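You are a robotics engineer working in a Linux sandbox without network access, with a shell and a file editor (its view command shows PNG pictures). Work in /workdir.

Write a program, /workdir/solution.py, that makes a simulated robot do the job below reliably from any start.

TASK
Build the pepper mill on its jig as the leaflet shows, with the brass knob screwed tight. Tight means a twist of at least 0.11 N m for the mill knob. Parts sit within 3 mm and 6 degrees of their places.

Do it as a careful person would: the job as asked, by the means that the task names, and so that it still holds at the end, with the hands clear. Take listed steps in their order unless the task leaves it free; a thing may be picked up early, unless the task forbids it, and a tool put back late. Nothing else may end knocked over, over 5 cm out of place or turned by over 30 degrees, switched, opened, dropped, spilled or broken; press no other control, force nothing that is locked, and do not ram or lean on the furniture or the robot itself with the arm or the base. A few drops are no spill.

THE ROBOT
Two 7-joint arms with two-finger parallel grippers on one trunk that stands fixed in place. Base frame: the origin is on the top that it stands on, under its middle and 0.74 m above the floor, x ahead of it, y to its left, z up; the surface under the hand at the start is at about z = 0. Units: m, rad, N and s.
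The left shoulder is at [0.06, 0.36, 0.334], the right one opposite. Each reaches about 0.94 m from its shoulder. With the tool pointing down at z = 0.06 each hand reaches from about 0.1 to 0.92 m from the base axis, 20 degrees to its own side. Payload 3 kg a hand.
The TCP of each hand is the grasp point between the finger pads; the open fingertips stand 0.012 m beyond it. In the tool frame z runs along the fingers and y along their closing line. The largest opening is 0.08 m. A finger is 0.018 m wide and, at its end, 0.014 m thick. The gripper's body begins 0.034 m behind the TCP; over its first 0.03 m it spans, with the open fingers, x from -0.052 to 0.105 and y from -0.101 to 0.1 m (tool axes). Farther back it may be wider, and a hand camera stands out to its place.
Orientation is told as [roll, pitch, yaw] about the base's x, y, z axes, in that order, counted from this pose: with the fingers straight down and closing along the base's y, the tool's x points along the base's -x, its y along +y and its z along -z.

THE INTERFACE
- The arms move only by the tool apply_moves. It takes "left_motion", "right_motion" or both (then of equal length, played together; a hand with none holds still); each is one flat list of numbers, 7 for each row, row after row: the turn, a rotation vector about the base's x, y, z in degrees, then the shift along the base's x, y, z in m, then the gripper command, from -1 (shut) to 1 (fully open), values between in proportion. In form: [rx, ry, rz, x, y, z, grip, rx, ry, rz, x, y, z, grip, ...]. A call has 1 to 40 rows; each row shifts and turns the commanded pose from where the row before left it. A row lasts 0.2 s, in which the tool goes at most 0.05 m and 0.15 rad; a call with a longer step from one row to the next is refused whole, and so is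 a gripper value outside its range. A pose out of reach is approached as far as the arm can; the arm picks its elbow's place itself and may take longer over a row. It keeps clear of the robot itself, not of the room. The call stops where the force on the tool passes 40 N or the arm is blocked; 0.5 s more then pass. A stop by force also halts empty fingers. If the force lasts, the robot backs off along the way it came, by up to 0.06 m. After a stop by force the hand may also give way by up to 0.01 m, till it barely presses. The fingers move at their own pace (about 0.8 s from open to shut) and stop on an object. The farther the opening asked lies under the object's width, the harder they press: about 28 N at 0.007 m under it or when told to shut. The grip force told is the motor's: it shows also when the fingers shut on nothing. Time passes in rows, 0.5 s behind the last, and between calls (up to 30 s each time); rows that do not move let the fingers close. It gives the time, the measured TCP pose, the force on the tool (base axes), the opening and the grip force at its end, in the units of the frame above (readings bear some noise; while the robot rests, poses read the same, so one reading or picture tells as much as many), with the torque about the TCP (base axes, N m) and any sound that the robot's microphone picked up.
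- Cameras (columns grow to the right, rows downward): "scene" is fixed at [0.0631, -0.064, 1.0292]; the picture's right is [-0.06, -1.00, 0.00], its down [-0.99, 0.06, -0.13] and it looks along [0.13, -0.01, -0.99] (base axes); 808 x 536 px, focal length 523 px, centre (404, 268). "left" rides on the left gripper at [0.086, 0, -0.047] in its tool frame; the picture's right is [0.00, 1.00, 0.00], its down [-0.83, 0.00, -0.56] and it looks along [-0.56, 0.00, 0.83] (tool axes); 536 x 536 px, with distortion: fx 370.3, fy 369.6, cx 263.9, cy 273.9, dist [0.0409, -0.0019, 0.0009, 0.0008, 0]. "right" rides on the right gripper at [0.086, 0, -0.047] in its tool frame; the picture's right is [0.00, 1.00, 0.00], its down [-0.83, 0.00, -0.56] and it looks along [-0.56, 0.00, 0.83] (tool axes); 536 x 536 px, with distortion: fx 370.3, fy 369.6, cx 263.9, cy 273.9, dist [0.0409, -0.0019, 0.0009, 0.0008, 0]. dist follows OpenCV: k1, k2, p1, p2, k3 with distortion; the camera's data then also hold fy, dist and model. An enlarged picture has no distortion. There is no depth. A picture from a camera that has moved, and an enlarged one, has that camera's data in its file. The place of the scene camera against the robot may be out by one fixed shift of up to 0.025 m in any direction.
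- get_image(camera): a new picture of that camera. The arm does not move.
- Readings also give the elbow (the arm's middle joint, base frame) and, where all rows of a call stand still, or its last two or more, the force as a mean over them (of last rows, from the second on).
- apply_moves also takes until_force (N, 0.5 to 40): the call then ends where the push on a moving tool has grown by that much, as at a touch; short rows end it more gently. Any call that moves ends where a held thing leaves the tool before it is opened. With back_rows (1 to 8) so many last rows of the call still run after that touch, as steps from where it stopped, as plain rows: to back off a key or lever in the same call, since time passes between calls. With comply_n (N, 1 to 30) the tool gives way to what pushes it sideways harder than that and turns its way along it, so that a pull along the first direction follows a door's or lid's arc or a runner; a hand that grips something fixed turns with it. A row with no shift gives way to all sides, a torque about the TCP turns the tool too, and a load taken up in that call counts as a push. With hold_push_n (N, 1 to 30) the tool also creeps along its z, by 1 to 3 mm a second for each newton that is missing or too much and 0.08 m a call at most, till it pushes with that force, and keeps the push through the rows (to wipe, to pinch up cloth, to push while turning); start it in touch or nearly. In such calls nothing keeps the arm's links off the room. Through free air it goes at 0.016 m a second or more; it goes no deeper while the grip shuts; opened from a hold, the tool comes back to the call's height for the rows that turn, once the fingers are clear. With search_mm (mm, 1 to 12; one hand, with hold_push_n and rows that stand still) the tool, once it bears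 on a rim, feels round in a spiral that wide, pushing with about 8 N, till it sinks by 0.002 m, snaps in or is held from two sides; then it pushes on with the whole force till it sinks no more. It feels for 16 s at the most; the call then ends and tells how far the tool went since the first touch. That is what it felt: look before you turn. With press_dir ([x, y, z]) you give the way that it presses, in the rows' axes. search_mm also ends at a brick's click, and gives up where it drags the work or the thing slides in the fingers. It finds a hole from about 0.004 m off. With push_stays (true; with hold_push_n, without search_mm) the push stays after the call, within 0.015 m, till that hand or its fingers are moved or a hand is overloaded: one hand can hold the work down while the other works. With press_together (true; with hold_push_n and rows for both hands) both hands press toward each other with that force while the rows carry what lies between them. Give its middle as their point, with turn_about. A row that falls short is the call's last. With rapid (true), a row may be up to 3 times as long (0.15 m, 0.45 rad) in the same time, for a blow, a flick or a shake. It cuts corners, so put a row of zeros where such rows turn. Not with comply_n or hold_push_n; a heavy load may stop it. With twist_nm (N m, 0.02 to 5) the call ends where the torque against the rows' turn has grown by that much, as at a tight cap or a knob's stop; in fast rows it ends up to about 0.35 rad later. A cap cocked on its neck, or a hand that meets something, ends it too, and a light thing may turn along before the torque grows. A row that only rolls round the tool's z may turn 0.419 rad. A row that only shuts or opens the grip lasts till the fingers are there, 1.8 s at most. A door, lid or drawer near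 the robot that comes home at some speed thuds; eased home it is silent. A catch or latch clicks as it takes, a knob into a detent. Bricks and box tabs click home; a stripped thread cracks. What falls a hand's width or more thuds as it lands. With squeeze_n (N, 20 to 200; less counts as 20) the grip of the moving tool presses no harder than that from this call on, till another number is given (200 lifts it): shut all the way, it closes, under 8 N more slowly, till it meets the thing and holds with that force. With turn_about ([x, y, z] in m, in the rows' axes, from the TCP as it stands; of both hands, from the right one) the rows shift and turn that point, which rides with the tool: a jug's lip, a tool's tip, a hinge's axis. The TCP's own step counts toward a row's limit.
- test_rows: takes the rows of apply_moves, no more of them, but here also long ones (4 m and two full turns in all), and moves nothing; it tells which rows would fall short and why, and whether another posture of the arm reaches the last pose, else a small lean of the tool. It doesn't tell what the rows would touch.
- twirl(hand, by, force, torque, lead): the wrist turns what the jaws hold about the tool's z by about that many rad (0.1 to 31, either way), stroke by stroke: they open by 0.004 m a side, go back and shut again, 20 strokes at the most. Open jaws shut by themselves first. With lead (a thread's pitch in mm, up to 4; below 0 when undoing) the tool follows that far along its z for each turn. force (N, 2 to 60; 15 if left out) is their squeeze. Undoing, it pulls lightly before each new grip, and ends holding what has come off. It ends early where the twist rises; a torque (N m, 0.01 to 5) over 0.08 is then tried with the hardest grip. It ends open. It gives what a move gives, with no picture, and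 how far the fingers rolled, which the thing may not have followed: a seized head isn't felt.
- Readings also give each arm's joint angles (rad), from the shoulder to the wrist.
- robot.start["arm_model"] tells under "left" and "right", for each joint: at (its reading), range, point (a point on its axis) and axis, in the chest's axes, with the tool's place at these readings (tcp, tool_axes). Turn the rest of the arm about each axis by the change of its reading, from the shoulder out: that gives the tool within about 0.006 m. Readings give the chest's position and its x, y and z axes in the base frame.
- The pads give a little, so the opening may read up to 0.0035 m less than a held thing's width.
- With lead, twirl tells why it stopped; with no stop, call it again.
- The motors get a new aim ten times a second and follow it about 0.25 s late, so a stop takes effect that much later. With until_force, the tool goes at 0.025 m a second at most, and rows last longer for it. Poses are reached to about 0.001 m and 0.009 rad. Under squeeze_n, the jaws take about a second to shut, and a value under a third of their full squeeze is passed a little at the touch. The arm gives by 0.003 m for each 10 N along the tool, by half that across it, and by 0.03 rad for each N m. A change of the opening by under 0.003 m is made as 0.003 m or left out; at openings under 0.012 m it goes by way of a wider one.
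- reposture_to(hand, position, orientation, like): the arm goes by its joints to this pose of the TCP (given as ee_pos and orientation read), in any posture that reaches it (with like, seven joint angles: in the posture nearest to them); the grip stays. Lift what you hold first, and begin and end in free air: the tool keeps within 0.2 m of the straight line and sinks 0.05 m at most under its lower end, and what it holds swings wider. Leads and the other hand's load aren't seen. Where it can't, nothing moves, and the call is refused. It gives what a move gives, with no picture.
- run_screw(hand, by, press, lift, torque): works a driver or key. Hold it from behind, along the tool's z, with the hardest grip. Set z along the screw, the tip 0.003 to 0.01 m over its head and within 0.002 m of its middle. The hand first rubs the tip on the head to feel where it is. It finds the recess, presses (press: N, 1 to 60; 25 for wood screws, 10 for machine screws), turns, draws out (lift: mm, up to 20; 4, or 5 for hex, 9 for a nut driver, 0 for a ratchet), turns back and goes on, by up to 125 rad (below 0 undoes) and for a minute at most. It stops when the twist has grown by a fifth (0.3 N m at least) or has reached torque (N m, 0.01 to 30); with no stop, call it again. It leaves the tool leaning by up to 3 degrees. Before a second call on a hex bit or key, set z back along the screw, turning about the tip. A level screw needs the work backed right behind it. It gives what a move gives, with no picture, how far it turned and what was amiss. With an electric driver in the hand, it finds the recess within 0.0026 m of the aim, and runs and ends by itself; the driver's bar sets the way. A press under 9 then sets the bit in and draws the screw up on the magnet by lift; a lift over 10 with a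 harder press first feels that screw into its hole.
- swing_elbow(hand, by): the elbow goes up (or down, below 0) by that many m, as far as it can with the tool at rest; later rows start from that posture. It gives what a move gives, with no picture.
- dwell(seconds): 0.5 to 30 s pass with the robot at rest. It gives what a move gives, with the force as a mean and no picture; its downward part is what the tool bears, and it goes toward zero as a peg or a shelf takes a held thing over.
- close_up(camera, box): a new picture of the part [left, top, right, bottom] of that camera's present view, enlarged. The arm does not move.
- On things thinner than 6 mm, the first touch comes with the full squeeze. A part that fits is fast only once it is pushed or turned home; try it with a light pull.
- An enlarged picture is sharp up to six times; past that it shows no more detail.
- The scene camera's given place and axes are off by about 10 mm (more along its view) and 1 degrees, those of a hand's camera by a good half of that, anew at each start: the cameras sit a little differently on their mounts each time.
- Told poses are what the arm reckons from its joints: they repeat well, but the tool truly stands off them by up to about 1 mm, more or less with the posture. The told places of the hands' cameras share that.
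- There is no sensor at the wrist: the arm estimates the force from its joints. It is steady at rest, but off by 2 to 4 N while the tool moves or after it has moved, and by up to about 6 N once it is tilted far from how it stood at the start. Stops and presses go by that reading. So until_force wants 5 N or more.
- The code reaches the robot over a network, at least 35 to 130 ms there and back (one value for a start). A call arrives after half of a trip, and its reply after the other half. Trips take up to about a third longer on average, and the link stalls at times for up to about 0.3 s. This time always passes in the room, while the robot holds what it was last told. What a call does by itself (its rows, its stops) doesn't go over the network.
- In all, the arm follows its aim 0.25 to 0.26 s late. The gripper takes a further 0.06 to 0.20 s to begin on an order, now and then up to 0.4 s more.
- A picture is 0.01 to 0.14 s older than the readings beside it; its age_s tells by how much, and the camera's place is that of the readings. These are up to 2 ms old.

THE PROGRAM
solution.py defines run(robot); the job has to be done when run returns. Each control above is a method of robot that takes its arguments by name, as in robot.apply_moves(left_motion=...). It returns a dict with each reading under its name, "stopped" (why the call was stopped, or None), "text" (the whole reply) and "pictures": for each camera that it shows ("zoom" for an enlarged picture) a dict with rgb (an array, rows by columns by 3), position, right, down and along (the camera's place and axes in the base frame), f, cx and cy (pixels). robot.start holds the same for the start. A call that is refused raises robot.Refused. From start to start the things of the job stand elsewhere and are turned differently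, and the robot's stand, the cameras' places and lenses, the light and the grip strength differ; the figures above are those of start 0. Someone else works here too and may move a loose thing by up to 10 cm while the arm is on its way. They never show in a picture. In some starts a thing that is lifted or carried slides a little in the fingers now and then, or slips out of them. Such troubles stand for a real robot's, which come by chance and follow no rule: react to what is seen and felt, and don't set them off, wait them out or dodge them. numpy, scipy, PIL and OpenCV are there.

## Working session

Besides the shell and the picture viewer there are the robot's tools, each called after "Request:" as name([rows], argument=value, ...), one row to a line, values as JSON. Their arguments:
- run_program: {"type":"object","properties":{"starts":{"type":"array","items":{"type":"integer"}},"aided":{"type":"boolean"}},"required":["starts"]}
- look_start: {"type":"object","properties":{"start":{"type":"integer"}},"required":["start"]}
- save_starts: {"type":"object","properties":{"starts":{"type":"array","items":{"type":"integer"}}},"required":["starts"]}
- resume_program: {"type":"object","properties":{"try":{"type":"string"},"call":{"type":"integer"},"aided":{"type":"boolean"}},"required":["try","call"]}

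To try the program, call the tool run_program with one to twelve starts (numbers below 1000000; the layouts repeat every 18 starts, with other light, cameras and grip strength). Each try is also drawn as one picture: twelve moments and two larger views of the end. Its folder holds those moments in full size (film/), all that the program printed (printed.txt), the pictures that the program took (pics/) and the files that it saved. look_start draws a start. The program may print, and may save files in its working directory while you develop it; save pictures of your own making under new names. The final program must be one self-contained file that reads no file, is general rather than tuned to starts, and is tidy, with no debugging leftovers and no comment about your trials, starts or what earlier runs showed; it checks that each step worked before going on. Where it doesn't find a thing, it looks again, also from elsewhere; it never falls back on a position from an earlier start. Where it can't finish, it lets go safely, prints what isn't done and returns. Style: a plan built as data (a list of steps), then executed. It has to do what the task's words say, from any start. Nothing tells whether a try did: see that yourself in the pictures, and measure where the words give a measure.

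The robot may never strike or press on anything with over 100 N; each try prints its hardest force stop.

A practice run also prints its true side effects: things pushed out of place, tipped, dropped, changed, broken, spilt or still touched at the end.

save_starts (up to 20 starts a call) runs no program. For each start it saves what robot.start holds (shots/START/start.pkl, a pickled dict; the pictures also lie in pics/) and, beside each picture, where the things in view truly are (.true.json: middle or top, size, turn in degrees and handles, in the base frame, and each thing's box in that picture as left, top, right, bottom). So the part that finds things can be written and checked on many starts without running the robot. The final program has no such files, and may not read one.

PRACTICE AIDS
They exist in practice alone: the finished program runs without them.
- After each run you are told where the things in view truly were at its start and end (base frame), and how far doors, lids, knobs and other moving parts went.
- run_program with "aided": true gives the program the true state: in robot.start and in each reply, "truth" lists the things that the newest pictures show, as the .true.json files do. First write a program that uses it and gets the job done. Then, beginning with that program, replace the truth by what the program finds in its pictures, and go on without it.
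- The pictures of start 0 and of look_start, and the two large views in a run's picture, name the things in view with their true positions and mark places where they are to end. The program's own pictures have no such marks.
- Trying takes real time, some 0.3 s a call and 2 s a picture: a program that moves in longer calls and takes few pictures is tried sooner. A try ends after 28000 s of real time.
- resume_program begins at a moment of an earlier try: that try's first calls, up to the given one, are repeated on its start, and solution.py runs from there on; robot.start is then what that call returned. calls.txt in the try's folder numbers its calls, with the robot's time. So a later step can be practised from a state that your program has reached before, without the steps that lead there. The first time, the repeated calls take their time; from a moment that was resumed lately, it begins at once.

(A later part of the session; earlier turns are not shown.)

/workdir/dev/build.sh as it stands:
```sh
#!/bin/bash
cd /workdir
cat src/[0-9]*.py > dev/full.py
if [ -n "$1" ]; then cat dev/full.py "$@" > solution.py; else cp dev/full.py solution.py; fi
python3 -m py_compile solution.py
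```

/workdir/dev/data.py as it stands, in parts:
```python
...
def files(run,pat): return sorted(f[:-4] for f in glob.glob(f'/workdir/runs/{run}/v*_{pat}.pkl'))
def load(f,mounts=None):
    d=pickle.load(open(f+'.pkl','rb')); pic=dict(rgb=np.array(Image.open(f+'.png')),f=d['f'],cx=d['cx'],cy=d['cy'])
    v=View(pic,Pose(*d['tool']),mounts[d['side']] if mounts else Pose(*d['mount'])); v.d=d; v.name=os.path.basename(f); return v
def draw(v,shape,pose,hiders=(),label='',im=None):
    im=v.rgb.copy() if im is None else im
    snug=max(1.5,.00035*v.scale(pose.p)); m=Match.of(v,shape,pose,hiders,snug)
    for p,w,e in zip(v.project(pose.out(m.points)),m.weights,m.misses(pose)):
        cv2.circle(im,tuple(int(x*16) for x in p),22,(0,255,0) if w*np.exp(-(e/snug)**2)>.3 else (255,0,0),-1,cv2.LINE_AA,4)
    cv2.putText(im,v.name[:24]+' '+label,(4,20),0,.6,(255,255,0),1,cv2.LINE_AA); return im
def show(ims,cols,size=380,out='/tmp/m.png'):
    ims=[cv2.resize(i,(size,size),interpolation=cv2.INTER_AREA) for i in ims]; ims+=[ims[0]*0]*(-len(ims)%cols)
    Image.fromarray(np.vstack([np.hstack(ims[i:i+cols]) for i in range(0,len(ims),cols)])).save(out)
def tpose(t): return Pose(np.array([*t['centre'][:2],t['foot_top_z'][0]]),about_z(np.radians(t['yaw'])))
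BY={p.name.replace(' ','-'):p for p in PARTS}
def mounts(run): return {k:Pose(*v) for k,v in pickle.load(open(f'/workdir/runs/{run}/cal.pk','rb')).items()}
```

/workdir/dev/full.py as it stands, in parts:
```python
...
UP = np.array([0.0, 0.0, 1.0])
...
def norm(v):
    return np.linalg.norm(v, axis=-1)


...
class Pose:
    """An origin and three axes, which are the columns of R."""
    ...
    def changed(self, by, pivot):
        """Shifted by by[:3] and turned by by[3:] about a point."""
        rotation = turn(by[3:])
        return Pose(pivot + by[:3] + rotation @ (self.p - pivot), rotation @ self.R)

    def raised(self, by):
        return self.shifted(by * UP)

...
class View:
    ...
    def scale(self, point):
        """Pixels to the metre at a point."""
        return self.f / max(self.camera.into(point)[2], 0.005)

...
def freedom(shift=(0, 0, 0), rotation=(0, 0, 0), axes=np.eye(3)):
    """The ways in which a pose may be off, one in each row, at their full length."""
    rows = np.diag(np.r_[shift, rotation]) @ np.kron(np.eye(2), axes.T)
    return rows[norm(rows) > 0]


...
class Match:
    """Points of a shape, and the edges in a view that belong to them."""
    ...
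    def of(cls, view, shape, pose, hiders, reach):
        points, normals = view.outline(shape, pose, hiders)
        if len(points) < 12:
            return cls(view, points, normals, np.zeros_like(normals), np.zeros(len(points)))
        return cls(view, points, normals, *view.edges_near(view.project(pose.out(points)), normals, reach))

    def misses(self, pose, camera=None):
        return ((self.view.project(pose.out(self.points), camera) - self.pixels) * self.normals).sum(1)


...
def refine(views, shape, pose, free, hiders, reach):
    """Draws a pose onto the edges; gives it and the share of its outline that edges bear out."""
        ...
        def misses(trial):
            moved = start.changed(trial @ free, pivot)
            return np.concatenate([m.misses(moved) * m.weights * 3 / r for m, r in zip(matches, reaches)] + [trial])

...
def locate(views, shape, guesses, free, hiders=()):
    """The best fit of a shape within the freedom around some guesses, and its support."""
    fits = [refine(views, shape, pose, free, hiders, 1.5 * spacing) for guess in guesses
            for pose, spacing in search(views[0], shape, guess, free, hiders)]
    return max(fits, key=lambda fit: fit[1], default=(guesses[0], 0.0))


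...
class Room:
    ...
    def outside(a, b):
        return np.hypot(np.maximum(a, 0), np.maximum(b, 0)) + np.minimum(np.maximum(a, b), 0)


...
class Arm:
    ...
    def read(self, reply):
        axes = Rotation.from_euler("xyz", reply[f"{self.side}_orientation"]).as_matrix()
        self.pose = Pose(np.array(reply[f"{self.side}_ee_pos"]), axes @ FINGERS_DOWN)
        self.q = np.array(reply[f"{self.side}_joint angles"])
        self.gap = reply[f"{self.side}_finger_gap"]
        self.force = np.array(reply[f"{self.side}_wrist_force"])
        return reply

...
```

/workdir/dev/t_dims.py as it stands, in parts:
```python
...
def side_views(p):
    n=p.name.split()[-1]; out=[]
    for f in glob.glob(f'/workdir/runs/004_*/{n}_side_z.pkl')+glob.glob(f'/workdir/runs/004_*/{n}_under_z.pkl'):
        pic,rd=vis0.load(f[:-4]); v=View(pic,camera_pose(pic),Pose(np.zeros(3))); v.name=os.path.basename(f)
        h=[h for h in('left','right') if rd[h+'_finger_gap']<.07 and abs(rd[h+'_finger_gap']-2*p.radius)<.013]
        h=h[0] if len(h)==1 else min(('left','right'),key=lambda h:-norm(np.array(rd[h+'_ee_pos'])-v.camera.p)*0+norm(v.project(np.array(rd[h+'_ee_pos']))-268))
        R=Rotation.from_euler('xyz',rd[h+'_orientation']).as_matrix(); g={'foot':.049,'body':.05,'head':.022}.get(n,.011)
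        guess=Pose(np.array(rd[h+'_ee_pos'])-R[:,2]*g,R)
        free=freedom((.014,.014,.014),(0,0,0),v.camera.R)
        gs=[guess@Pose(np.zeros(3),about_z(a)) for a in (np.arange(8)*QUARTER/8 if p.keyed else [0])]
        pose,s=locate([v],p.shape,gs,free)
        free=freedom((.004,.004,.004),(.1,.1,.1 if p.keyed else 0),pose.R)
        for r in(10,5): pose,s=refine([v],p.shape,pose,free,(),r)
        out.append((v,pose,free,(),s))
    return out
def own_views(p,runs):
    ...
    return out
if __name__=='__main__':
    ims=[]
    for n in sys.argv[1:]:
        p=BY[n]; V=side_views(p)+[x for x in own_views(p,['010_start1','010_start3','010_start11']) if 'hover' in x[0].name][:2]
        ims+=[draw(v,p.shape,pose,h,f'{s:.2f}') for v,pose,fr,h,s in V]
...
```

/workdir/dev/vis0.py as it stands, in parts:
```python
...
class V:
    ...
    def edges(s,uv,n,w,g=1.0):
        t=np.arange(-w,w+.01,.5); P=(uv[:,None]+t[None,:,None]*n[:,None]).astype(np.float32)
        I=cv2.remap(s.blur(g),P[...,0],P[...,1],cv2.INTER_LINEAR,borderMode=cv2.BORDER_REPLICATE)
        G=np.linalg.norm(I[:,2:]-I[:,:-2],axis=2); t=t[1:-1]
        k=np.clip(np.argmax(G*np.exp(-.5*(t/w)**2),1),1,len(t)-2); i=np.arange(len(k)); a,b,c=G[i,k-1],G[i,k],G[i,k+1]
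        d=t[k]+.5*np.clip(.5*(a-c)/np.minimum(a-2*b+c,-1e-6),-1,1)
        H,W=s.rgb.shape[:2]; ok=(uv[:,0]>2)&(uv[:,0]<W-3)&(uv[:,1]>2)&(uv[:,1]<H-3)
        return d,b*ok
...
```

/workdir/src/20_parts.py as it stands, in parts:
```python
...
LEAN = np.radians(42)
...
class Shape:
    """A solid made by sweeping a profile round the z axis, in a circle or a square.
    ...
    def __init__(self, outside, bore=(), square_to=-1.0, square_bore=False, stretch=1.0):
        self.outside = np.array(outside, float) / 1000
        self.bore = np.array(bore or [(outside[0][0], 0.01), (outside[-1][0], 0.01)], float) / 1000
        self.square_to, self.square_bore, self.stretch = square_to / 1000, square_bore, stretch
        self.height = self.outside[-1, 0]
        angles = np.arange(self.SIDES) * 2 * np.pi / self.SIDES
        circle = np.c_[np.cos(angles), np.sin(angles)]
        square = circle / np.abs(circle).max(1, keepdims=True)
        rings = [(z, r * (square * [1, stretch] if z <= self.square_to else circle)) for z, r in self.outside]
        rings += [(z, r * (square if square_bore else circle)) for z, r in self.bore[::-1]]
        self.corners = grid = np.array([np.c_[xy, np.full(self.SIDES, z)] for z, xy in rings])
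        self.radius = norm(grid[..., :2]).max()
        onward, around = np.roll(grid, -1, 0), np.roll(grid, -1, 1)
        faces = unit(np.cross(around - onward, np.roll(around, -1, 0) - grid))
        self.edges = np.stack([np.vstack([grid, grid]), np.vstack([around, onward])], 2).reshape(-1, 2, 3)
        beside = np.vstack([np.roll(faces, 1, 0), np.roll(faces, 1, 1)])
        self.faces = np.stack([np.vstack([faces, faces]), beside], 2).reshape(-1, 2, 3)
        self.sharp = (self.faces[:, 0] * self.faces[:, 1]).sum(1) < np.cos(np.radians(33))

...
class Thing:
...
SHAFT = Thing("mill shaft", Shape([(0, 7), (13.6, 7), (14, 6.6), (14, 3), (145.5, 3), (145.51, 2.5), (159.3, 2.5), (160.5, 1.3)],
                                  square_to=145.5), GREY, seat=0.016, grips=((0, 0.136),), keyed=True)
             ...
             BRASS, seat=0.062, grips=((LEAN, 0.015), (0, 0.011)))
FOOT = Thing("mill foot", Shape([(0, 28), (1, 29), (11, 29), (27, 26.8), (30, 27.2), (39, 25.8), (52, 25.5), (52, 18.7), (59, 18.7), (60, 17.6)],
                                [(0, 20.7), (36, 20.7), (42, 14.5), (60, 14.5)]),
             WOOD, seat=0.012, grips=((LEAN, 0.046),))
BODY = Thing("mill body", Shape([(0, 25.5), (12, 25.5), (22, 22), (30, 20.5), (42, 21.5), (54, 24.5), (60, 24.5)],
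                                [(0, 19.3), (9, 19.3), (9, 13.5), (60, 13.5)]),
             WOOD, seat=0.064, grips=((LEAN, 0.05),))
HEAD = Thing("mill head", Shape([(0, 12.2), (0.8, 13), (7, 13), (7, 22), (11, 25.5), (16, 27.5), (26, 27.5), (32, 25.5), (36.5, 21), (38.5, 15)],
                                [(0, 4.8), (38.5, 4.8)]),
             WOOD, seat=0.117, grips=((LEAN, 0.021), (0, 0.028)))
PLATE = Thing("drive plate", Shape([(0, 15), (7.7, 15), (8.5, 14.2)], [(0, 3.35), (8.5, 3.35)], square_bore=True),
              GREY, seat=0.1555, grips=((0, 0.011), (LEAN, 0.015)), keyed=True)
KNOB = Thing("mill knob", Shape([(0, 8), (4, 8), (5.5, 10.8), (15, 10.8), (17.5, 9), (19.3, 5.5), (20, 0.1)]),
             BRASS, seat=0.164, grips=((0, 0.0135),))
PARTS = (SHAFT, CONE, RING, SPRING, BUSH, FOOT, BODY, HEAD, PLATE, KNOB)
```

View /tmp/m.png

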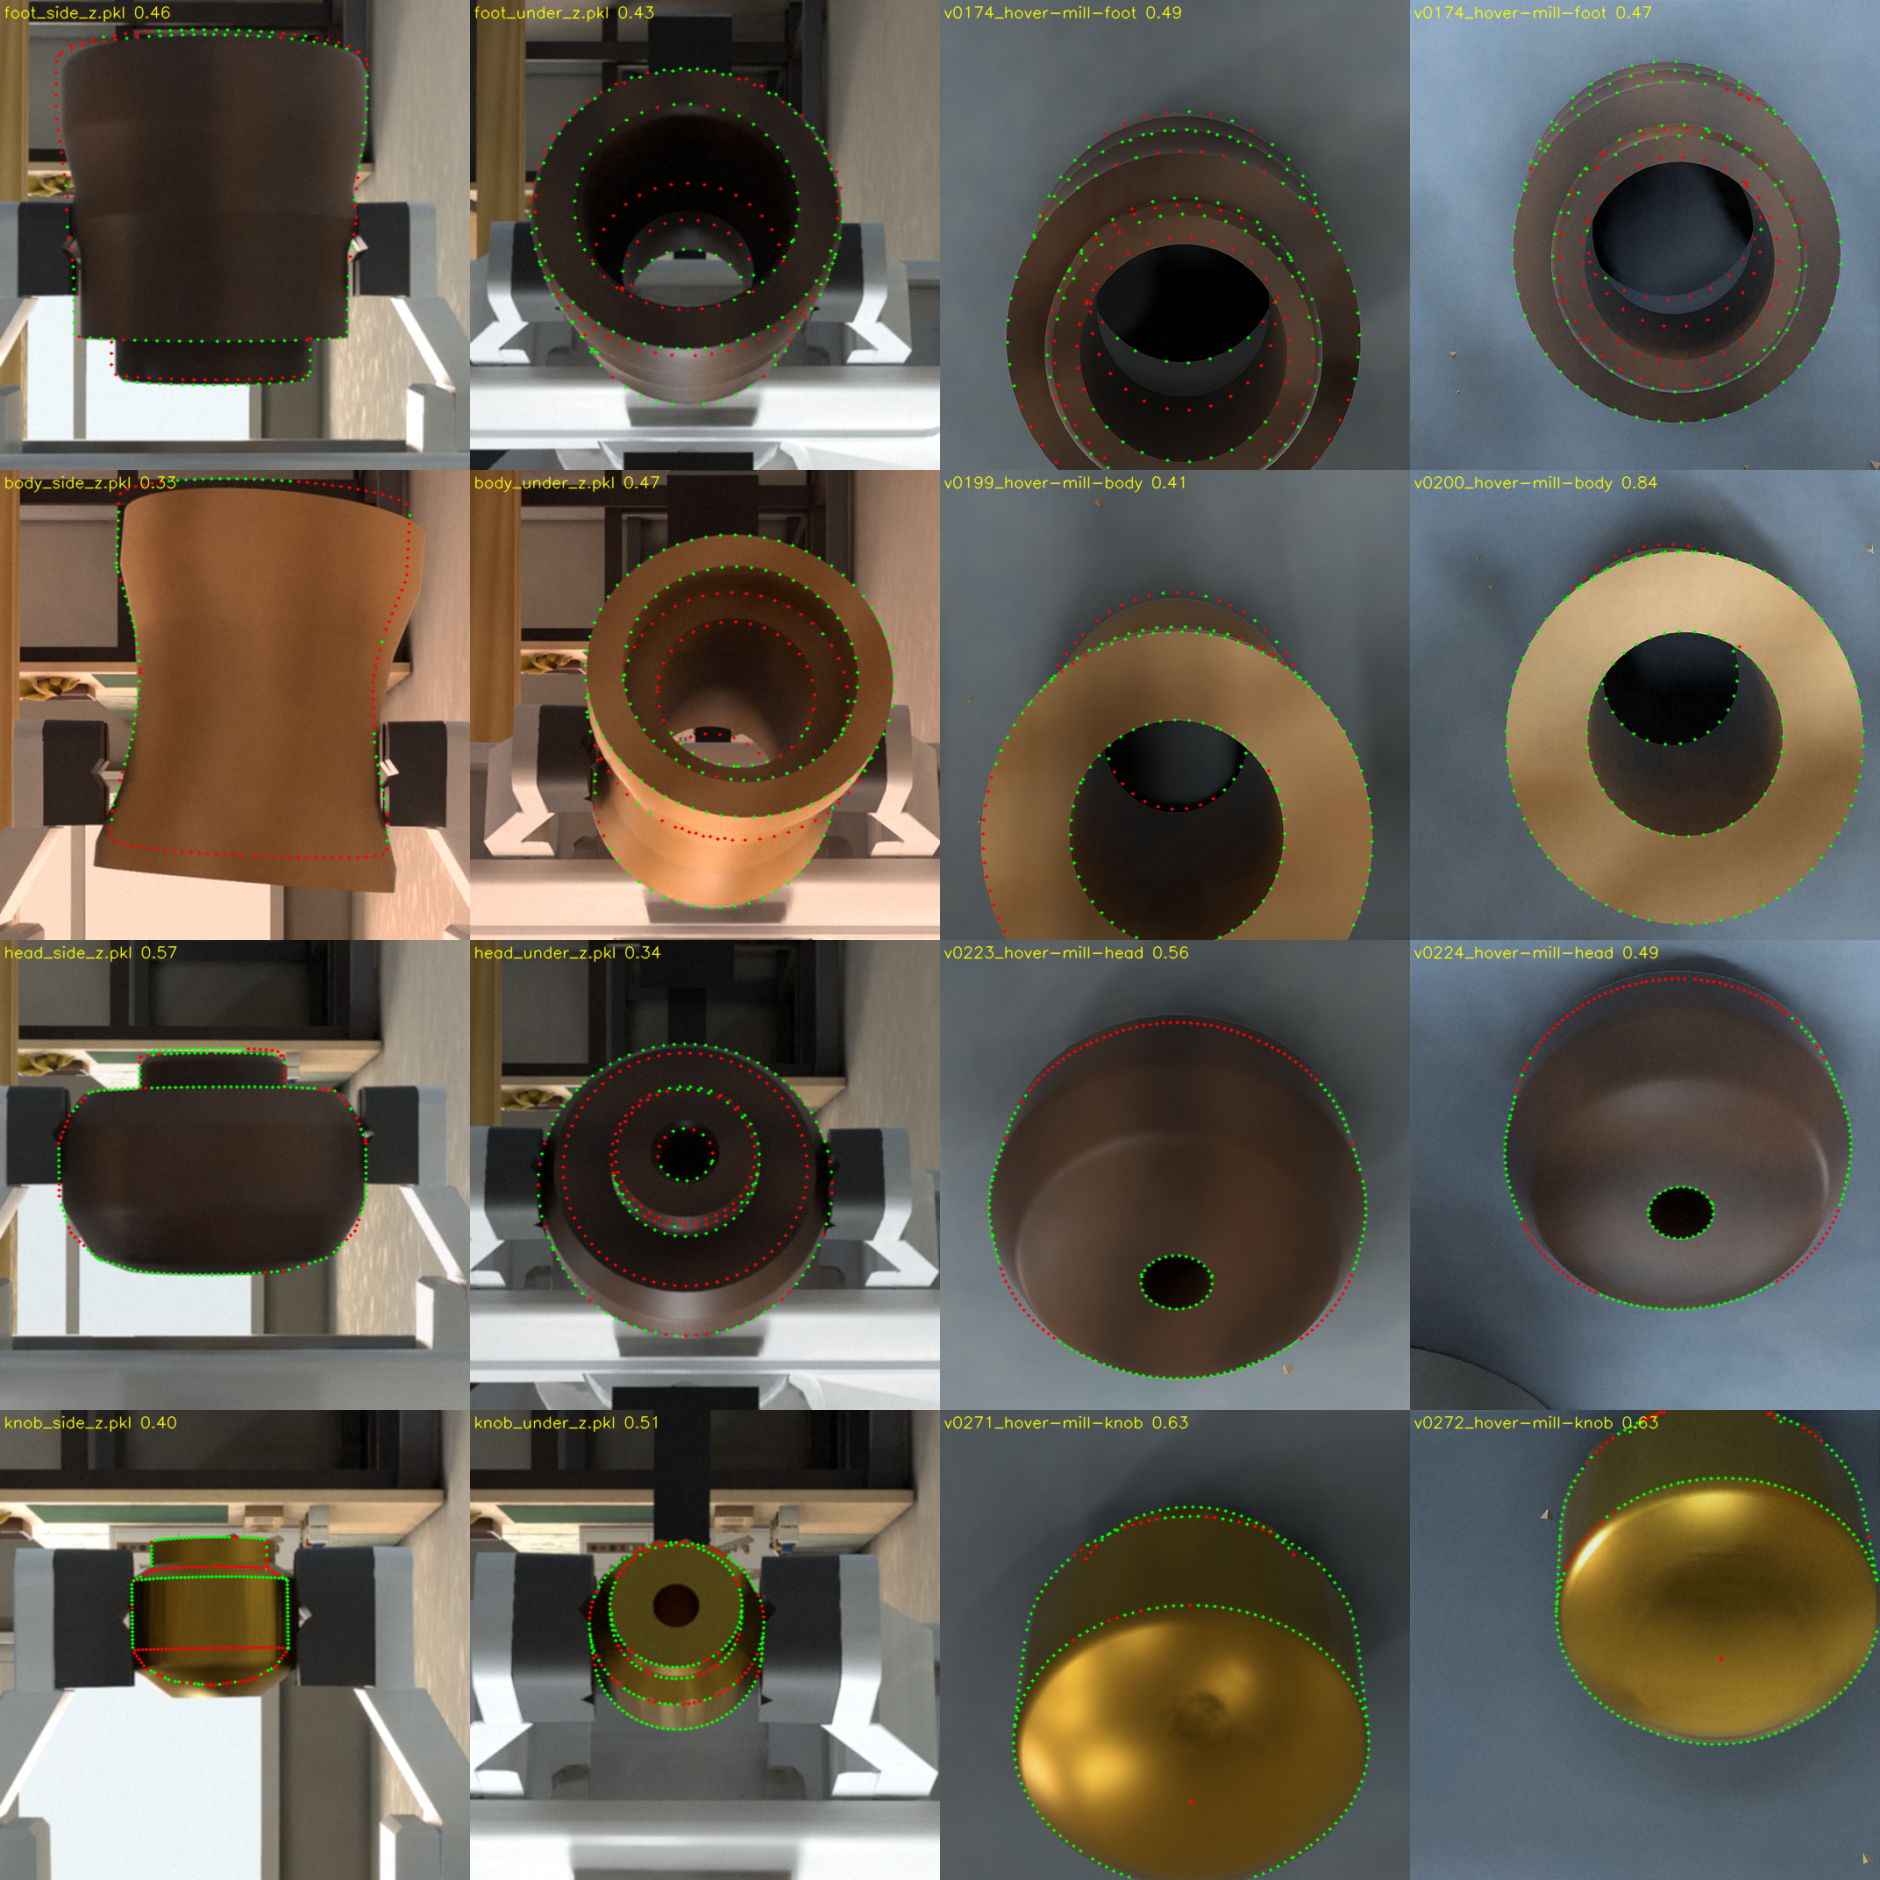

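```bash
cd /workdir/dev; cat > t_fit.py <<'E'
from t_dims import *
import full
def rebuild(sh,x,has_bore):
    n=len(sh.outside); P=x.reshape(-1,2)
    o=P[:n].copy(); b=P[n:].copy()
    sq=sh.square_to*1000
    if sq>0: k=(sh.outside[:,0]<=sh.square_to).sum(); sq=o[:k,0].max()+1e-6; o[k:,0]=np.maximum(o[k:,0],sq+.005)
    return Shape([tuple(r) for r in o],[tuple(r) for r in b] if has_bore else (),sq,sh.square_bore,sh.stretch)
def bind(sh,pts):
    A,B=sh.edges[:,0],sh.edges[:,1]; d=B-A; t=np.clip(np.einsum('pea,ea->pe',pts[:,None]-A,d)/((d**2).sum(1)+1e-14),0,1)
    e=norm(A+t[...,None]*d-pts[:,None]).argmin(1); return e,t[np.arange(len(e)),e]
def fit(sh,V,reaches=(1.2,.9,.6,.4,.3,.3),sig=.7):
    has=sh.bore[:,1].max()>1e-4; x0=np.r_[sh.outside.ravel(),sh.bore.ravel() if has else []]*1000; x=x0.copy(); n=len(sh.outside)
    Z=x0[0::2]; tie=[np.argmin(abs(Z-z)>.02) for z in Z]  # equal heights move together
    freez=[i for i in sorted(set(tie)) if .02<Z[i]<Z[:n].max()-.02]
    R=x0[1::2]; rt=list(range(len(R)))
    for i in range(1,len(R)):
        if abs(R[i]-R[i-1])<1e-6 and i!=n: rt[i]=rt[i-1]
    freer=[i for i in sorted(set(rt)) if R[i]>.2]
    def expand(u):
        dz=np.zeros(len(Z)); dz[freez]=u[:len(freez)]; dr=np.zeros(len(Z)); dr[freer]=u[len(freez):]; return x0+np.c_[dz[tie],dr[rt]].ravel()
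    u=np.zeros(len(freez)+len(freer)); poses=[v[1] for v in V]; cur=sh
    for r in reaches:
        ms=[Match.of(v[0],cur,p,v[3],max(1.5,r*1e-3*v[0].scale(p.p))) for v,p in zip(V,poses)]; bs=[bind(cur,m.points) for m in ms]
        ks=np.cumsum([len(u)]+[len(v[2]) for v in V])
        def P(y,i): return poses[i].changed(y[ks[i]:ks[i+1]]@V[i][2],poses[i].out(sh.height/2*UP))
        def res(y):
            s=rebuild(sh,expand(y[:len(u)]),has); out=[y[:len(u)]/sig*1.5,y[len(u):]]
            for i,(m,(e,t)) in enumerate(zip(ms,bs)):
                m.points=s.edges[e,0]+t[:,None]*(s.edges[e,1]-s.edges[e,0]); out.append(m.misses(P(y,i))*m.weights/m.view.scale(poses[i].p)/(r*1e-3/3))
            return np.concatenate(out)
        y=least_squares(res,np.r_[u,np.zeros(ks[-1]-len(u))],loss='cauchy',max_nfev=10,diff_step=None).x; u=y[:len(u)]; poses=[P(y,i) for i in range(len(V))]; cur=rebuild(sh,expand(u),has)
    print('outside',[(round(z,2),round(r,2)) for z,r in (cur.outside*1000).tolist()]); print('bore',[(round(z,2),round(r,2)) for z,r in (cur.bore*1000).tolist()])
    return cur,poses
RUNS=['010_start1','010_start3','010_start11']
def seat_views(p,runs):
    out=[]; n=p.name.replace(' ','-')
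    for run in runs:
        M=mounts(run)
        for f in files(run,'seat?-'+n):
            v=load(f,M); jig=M['jig '+v.d['side']]; t=v.d['truth'].get(p.name)
            if not t: continue
            hid=[(SHAFT.shape,jig.raised(.016))] if p is not KNOB else []
            free=freedom((.002,.002,.001),(0,0,.1 if p.keyed else 0)); pose,s=locate([v],p.shape,[Pose(jig.p+p.seat*UP,tpose(t).R)],free,hid); out.append((v,pose,free,hid,s))
    return out
if __name__=='__main__':
    ims=[]
    for n in sys.argv[1:]:
        p=BY[n]; V=side_views(p)+own_views(p,RUNS)+(seat_views(p,RUNS) if n in('mill-head','mill-knob','drive-plate','mill-body') else []); print(n,len(V)); sh,poses=fit(p.shape,V)
        sup=[refine([v[0]],sh,q,v[2],v[3],2)[1] for v,q in zip(V,poses)]; print(np.array(sup))
        ims+=[draw(v[0],sh,q,v[3],f'{s:.2f}') for v,q,s in list(zip(V,poses,sup))[:5] if 'far' not in v[0].name][:4]
    show(ims,4,400)
E
python3 - <<'E'
s=open('/workdir/dev/t_dims.py').read()
s=s.replace("        pose,s=locate([v],p.shape,gs,free)\n","        if n=='body': gs=[guess.changed(np.r_[0,0,0,R[:,0]*a+R[:,1]*b],guess.out(.05*UP)) for a in(-.09,0,.09) for b in(-.09,0,.09)]\n        pose,s=locate([v],p.shape,gs,free)\n")
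open('/workdir/dev/t_dims.py','w').write(s)
s=open('/workdir/src/20_parts.py').read()
s=s.replace("[(0, 20.7), (36, 20.7), (42, 14.5), (60, 14.5)]","[(0, 21.5), (1.5, 20.2), (38, 20.2), (38, 14), (60, 14)]")
s=s.replace("[(0, 28), (1, 29), (11, 29), (27, 26.8), (30, 27.2), (39, 25.8), (52, 25.5), (52, 18.7), (59, 18.7), (60, 17.6)]","[(0, 27.5), (1.5, 29), (11, 29), (27, 26.5), (30, 27), (39, 25.5), (52, 25.3), (52, 18.5), (59, 18.5), (60, 17.6)]")
s=s.replace("[(0, 25.5), (12, 25.5), (22, 22), (30, 20.5), (42, 21.5), (54, 24.5), (60, 24.5)]","[(0, 25.4), (9, 25.4), (20, 21.8), (29, 20.2), (38, 20.3), (47, 22), (56, 24.5), (60, 24.5)]")
s=s.replace("[(0, 12.2), (0.8, 13), (7, 13), (7, 22), (11, 25.5), (16, 27.5), (26, 27.5), (32, 25.5), (36.5, 21), (38.5, 15)]","[(0, 12), (1, 13), (7, 13), (7, 23), (8.5, 24.3), (16, 27.4), (24, 27.4), (31, 25.3), (35.5, 22), (38.5, 15)]")
s=s.replace("[(0, 4.8), (38.5, 4.8)]","[(0, 6), (1.5, 4.8), (38.5, 4.8)]")
s=s.replace("[(0, 8), (4, 8), (5.5, 10.8), (15, 10.8), (17.5, 9), (19.3, 5.5), (20, 0.1)]","[(0, 8), (3, 8), (5, 10.8), (15, 10.8), (17.5, 9.3), (20.5, 5.5)]")
open('/workdir/src/20_parts.py','w').write(s)
E
./build.sh; export OMP_NUM_THREADS=1; time python3 t_fit.py mill-foot mill-body mill-head mill-knob
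```

```text
mill-foot 8
outside [(0.0, 27.74), (1.34, 28.71), (13.77, 28.71), (29.32, 27.08), (30.46, 27.12), (39.14, 25.47), (52.04, 25.23), (52.04, 18.84), (58.77, 18.84), (60.0, 16.0)]
bore [(0.0, 20.44), (1.34, 19.51), (36.56, 19.51), (36.56, 13.79), (60.0, 13.79)]
[0.4567 0.4783 0.8137 0.7023 0.7836 0.7118 0.7137 0.6548]
mill-body 12
outside [(0.0, 25.47), (8.73, 25.47), (19.83, 22.02), (29.46, 20.48), (37.83, 20.98), (48.35, 22.14), (59.77, 25.5), (60.0, 25.5)]
bore [(0.0, 19.5), (8.73, 19.5), (8.73, 13.93), (60.0, 13.93)]
[0.7732 0.6866 0.9404 0.949  0.9212 0.8398 0.8885 0.7631 0.9238 0.9147 0.8711 0.9161]
mill-head 11
outside [(0.0, 12.01), (0.22, 13.48), (7.02, 13.48), (7.02, 23.89), (11.21, 26.61), (13.01, 27.36), (26.05, 27.36), (27.55, 26.99), (35.44, 22.26), (38.5, 15.77)]
bore [(0.0, 6.11), (1.83, 4.73), (38.5, 4.73)]
[0.6151 0.5928 0.7734 0.6052 0.6462 0.5882 0.5646 0.7441 0.736  0.7192 0.6623]
mill-knob 11
outside [(0.0, 8.11), (2.97, 8.11), (5.05, 10.98), (15.53, 10.98), (16.28, 10.62), (20.5, 6.09)]
bore [(0.0, 0.01), (20.5, 0.01)]
[0.6947 0.5357 0.587  0.4228 0.4963 0.5345 0.5465 0.5769 0.7041 0.5752 0.5458]
real	0m33.310s
user	0m32.678s
sys	0m0.587s
```

View /tmp/m.png

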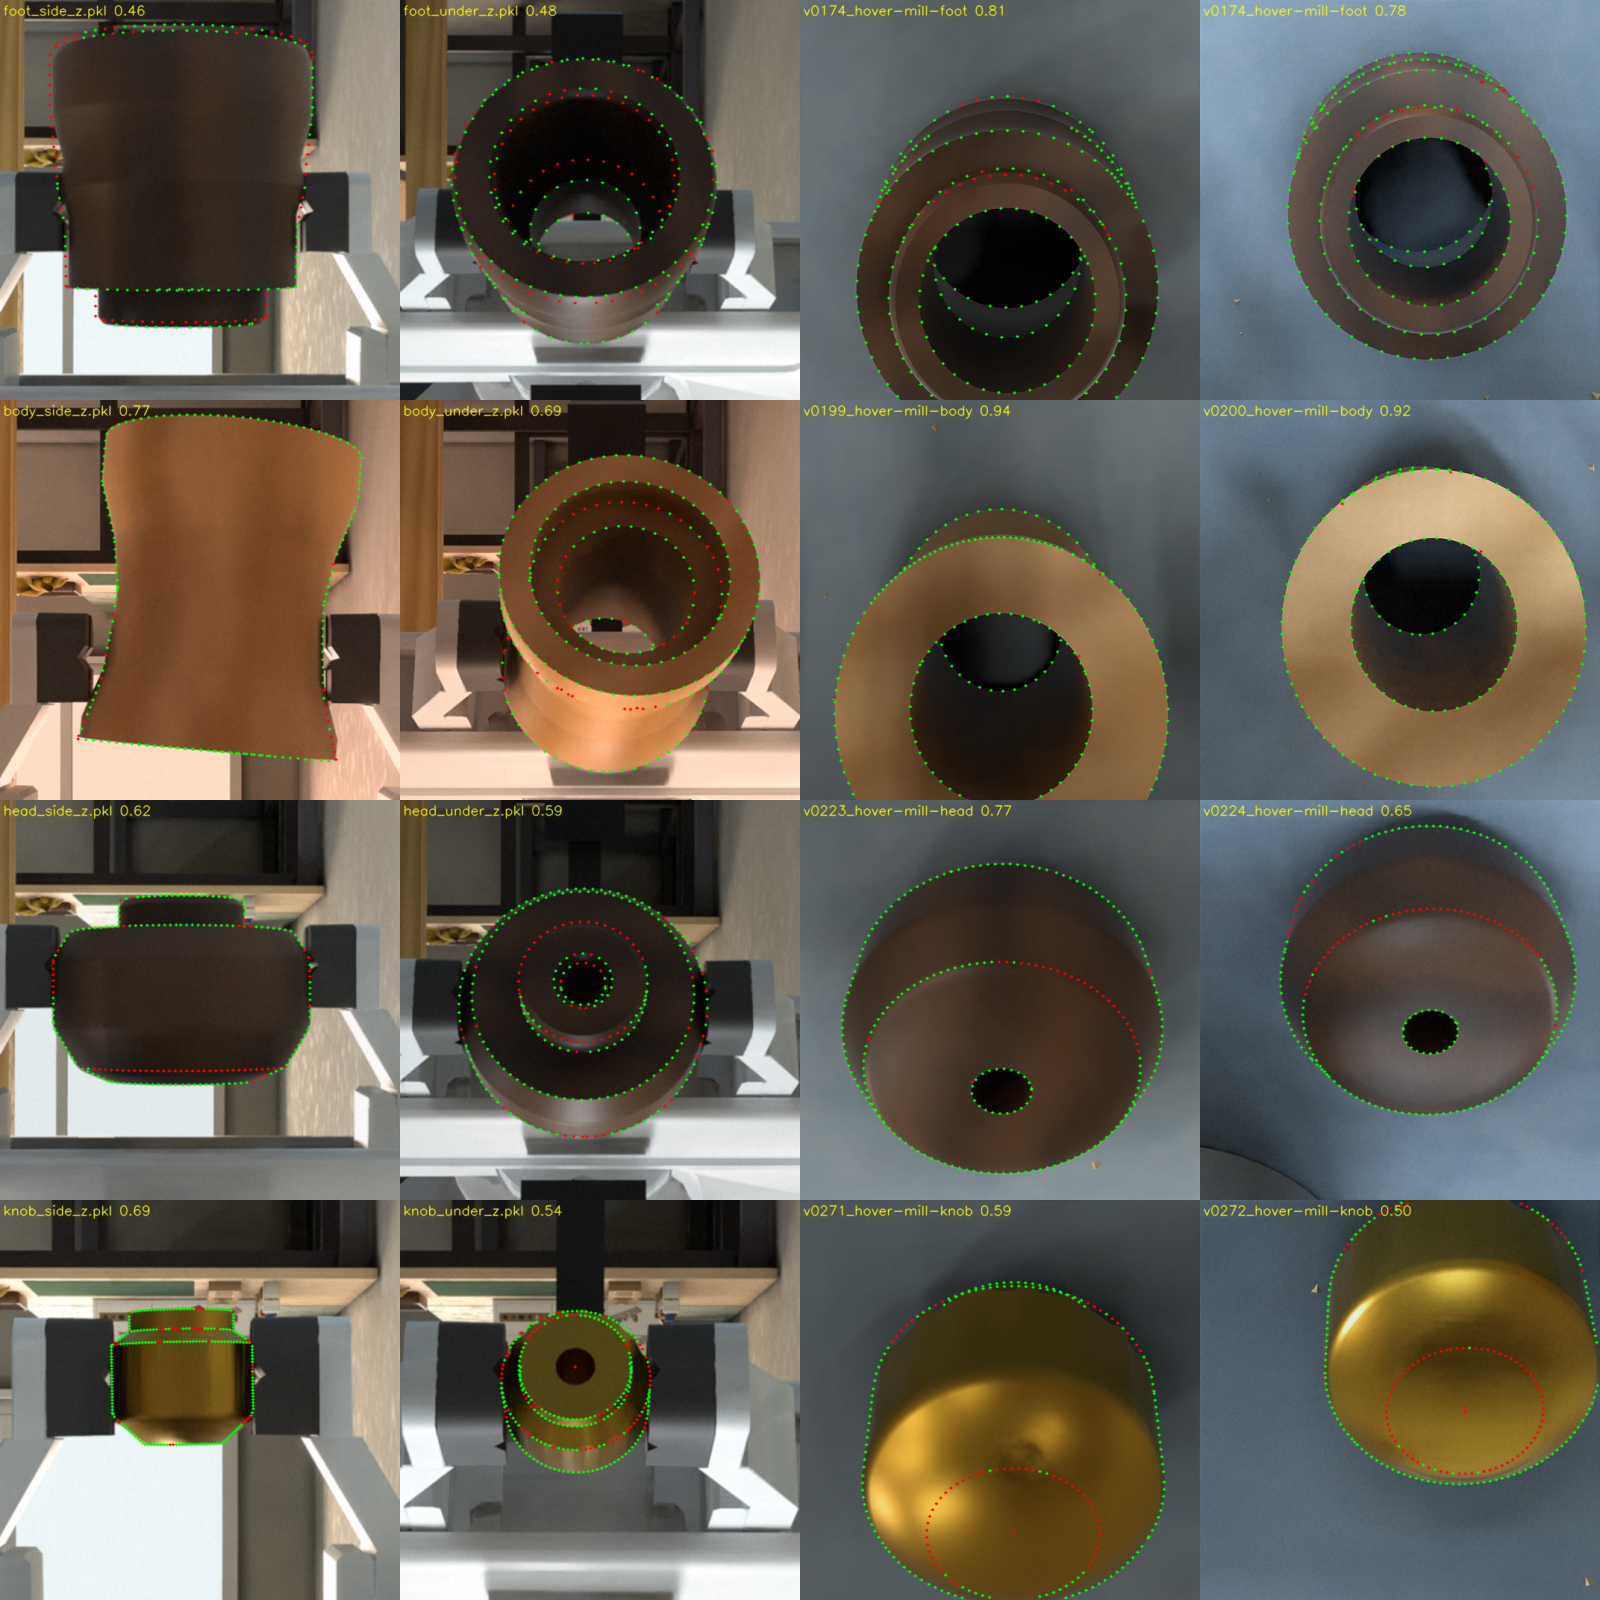

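```bash
cd /workdir/dev; python3 - <<'E'
import re
s=open('/workdir/src/20_parts.py').read()
a=s.index('FOOT = Thing'); b=s.index('PLATE = Thing')
s=s[:a]+'''FOOT = Thing("mill foot",
             Shape([(0, 27.7), (1.3, 28.8), (12, 28.8), (26, 26.6), (30, 27.1), (39, 25.5), (52, 25.3),
                    (52, 18.8), (59, 18.8), (60, 17.8)], [(0, 20.7), (1.3, 19.5), (36.5, 19.5), (36.5, 13.9), (60, 13.9)]),
             WOOD, seat=0.012, grips=((LEAN, 0.051),))
BODY = Thing("mill body",
             Shape([(0, 25.5), (8.7, 25.5), (19.8, 22), (29.5, 20.5), (37.8, 20.9), (48.3, 22.3), (57, 24.9), (60, 25.4)],
                   [(0, 19.5), (8.7, 19.5), (8.7, 13.9), (60, 13.9)]),
             WOOD, seat=0.064, grips=((LEAN, 0.04),))
HEAD = Thing("mill head",
             Shape([(0, 12.5), (1, 13.4), (7, 13.4), (7, 23.9), (13.5, 27.4), (26.5, 27.4), (35.4, 22.3), (38.5, 15.8)],
                   [(0, 6.1), (1.8, 4.75), (38.5, 4.75)]),
             WOOD, seat=0.117, grips=((LEAN, 0.021), (0, 0.028)))
'''+s[b:]
s=s.replace("[(0, 8), (3, 8), (5, 10.8), (15, 10.8), (17.5, 9.3), (20.5, 5.5)]","[(0, 8.1), (3, 8.1), (5, 10.9), (15.5, 10.9), (16.5, 10.4), (19.8, 7), (20.5, 5)]")
s=s.replace("np.radians(33)","np.radians(40)")
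open('/workdir/src/20_parts.py','w').write(s)
E
./build.sh; export OMP_NUM_THREADS=1; time python3 t_fit.py grinding-cone grinding-ring guide-bush drive-plate spring
```

```text
grinding-cone 8
outside [(0.0, 11.92), (9.08, 11.92), (18.0, 7.42)]
bore [(0.0, 3.33), (18.0, 3.33)]
[0.7712 0.3775 0.5894 0.4802 0.5054 0.5259 0.471  0.5752]
grinding-ring 8
outside [(0.0, 19.07), (16.82, 19.07), (18.0, 17.86)]
bore [(0.0, 12.86), (18.0, 8.77)]
[0.8697 0.6089 0.8532 0.8859 0.8193 0.7466 0.8096 0.7339]
guide-bush 8
outside [(0.0, 12.93), (9.28, 12.93), (9.5, 12.12)]
bore [(0.0, 4.75), (9.5, 4.75)]
[0.7791 0.701  0.8046 0.6452 0.7275 0.6459 0.6496 0.6526]
drive-plate 11
outside [(0.0, 14.22), (8.13, 14.22), (8.5, 14.17)]
bore [(0.0, 3.33), (8.5, 3.33)]
[0.7754 0.6742 0.6489 0.9526 0.8171 0.9231 0.6397 0.5158 0.6791 0.684  0.8498]
spring 6
outside [(0.0, 6.12), (14.0, 6.12)]
bore [(0.0, 5.07), (14.0, 5.07)]
[0.6815 0.6599 0.6883 0.4229 0.6173 0.7403]
real	0m33.873s
user	0m33.054s
sys	0m0.704s
```

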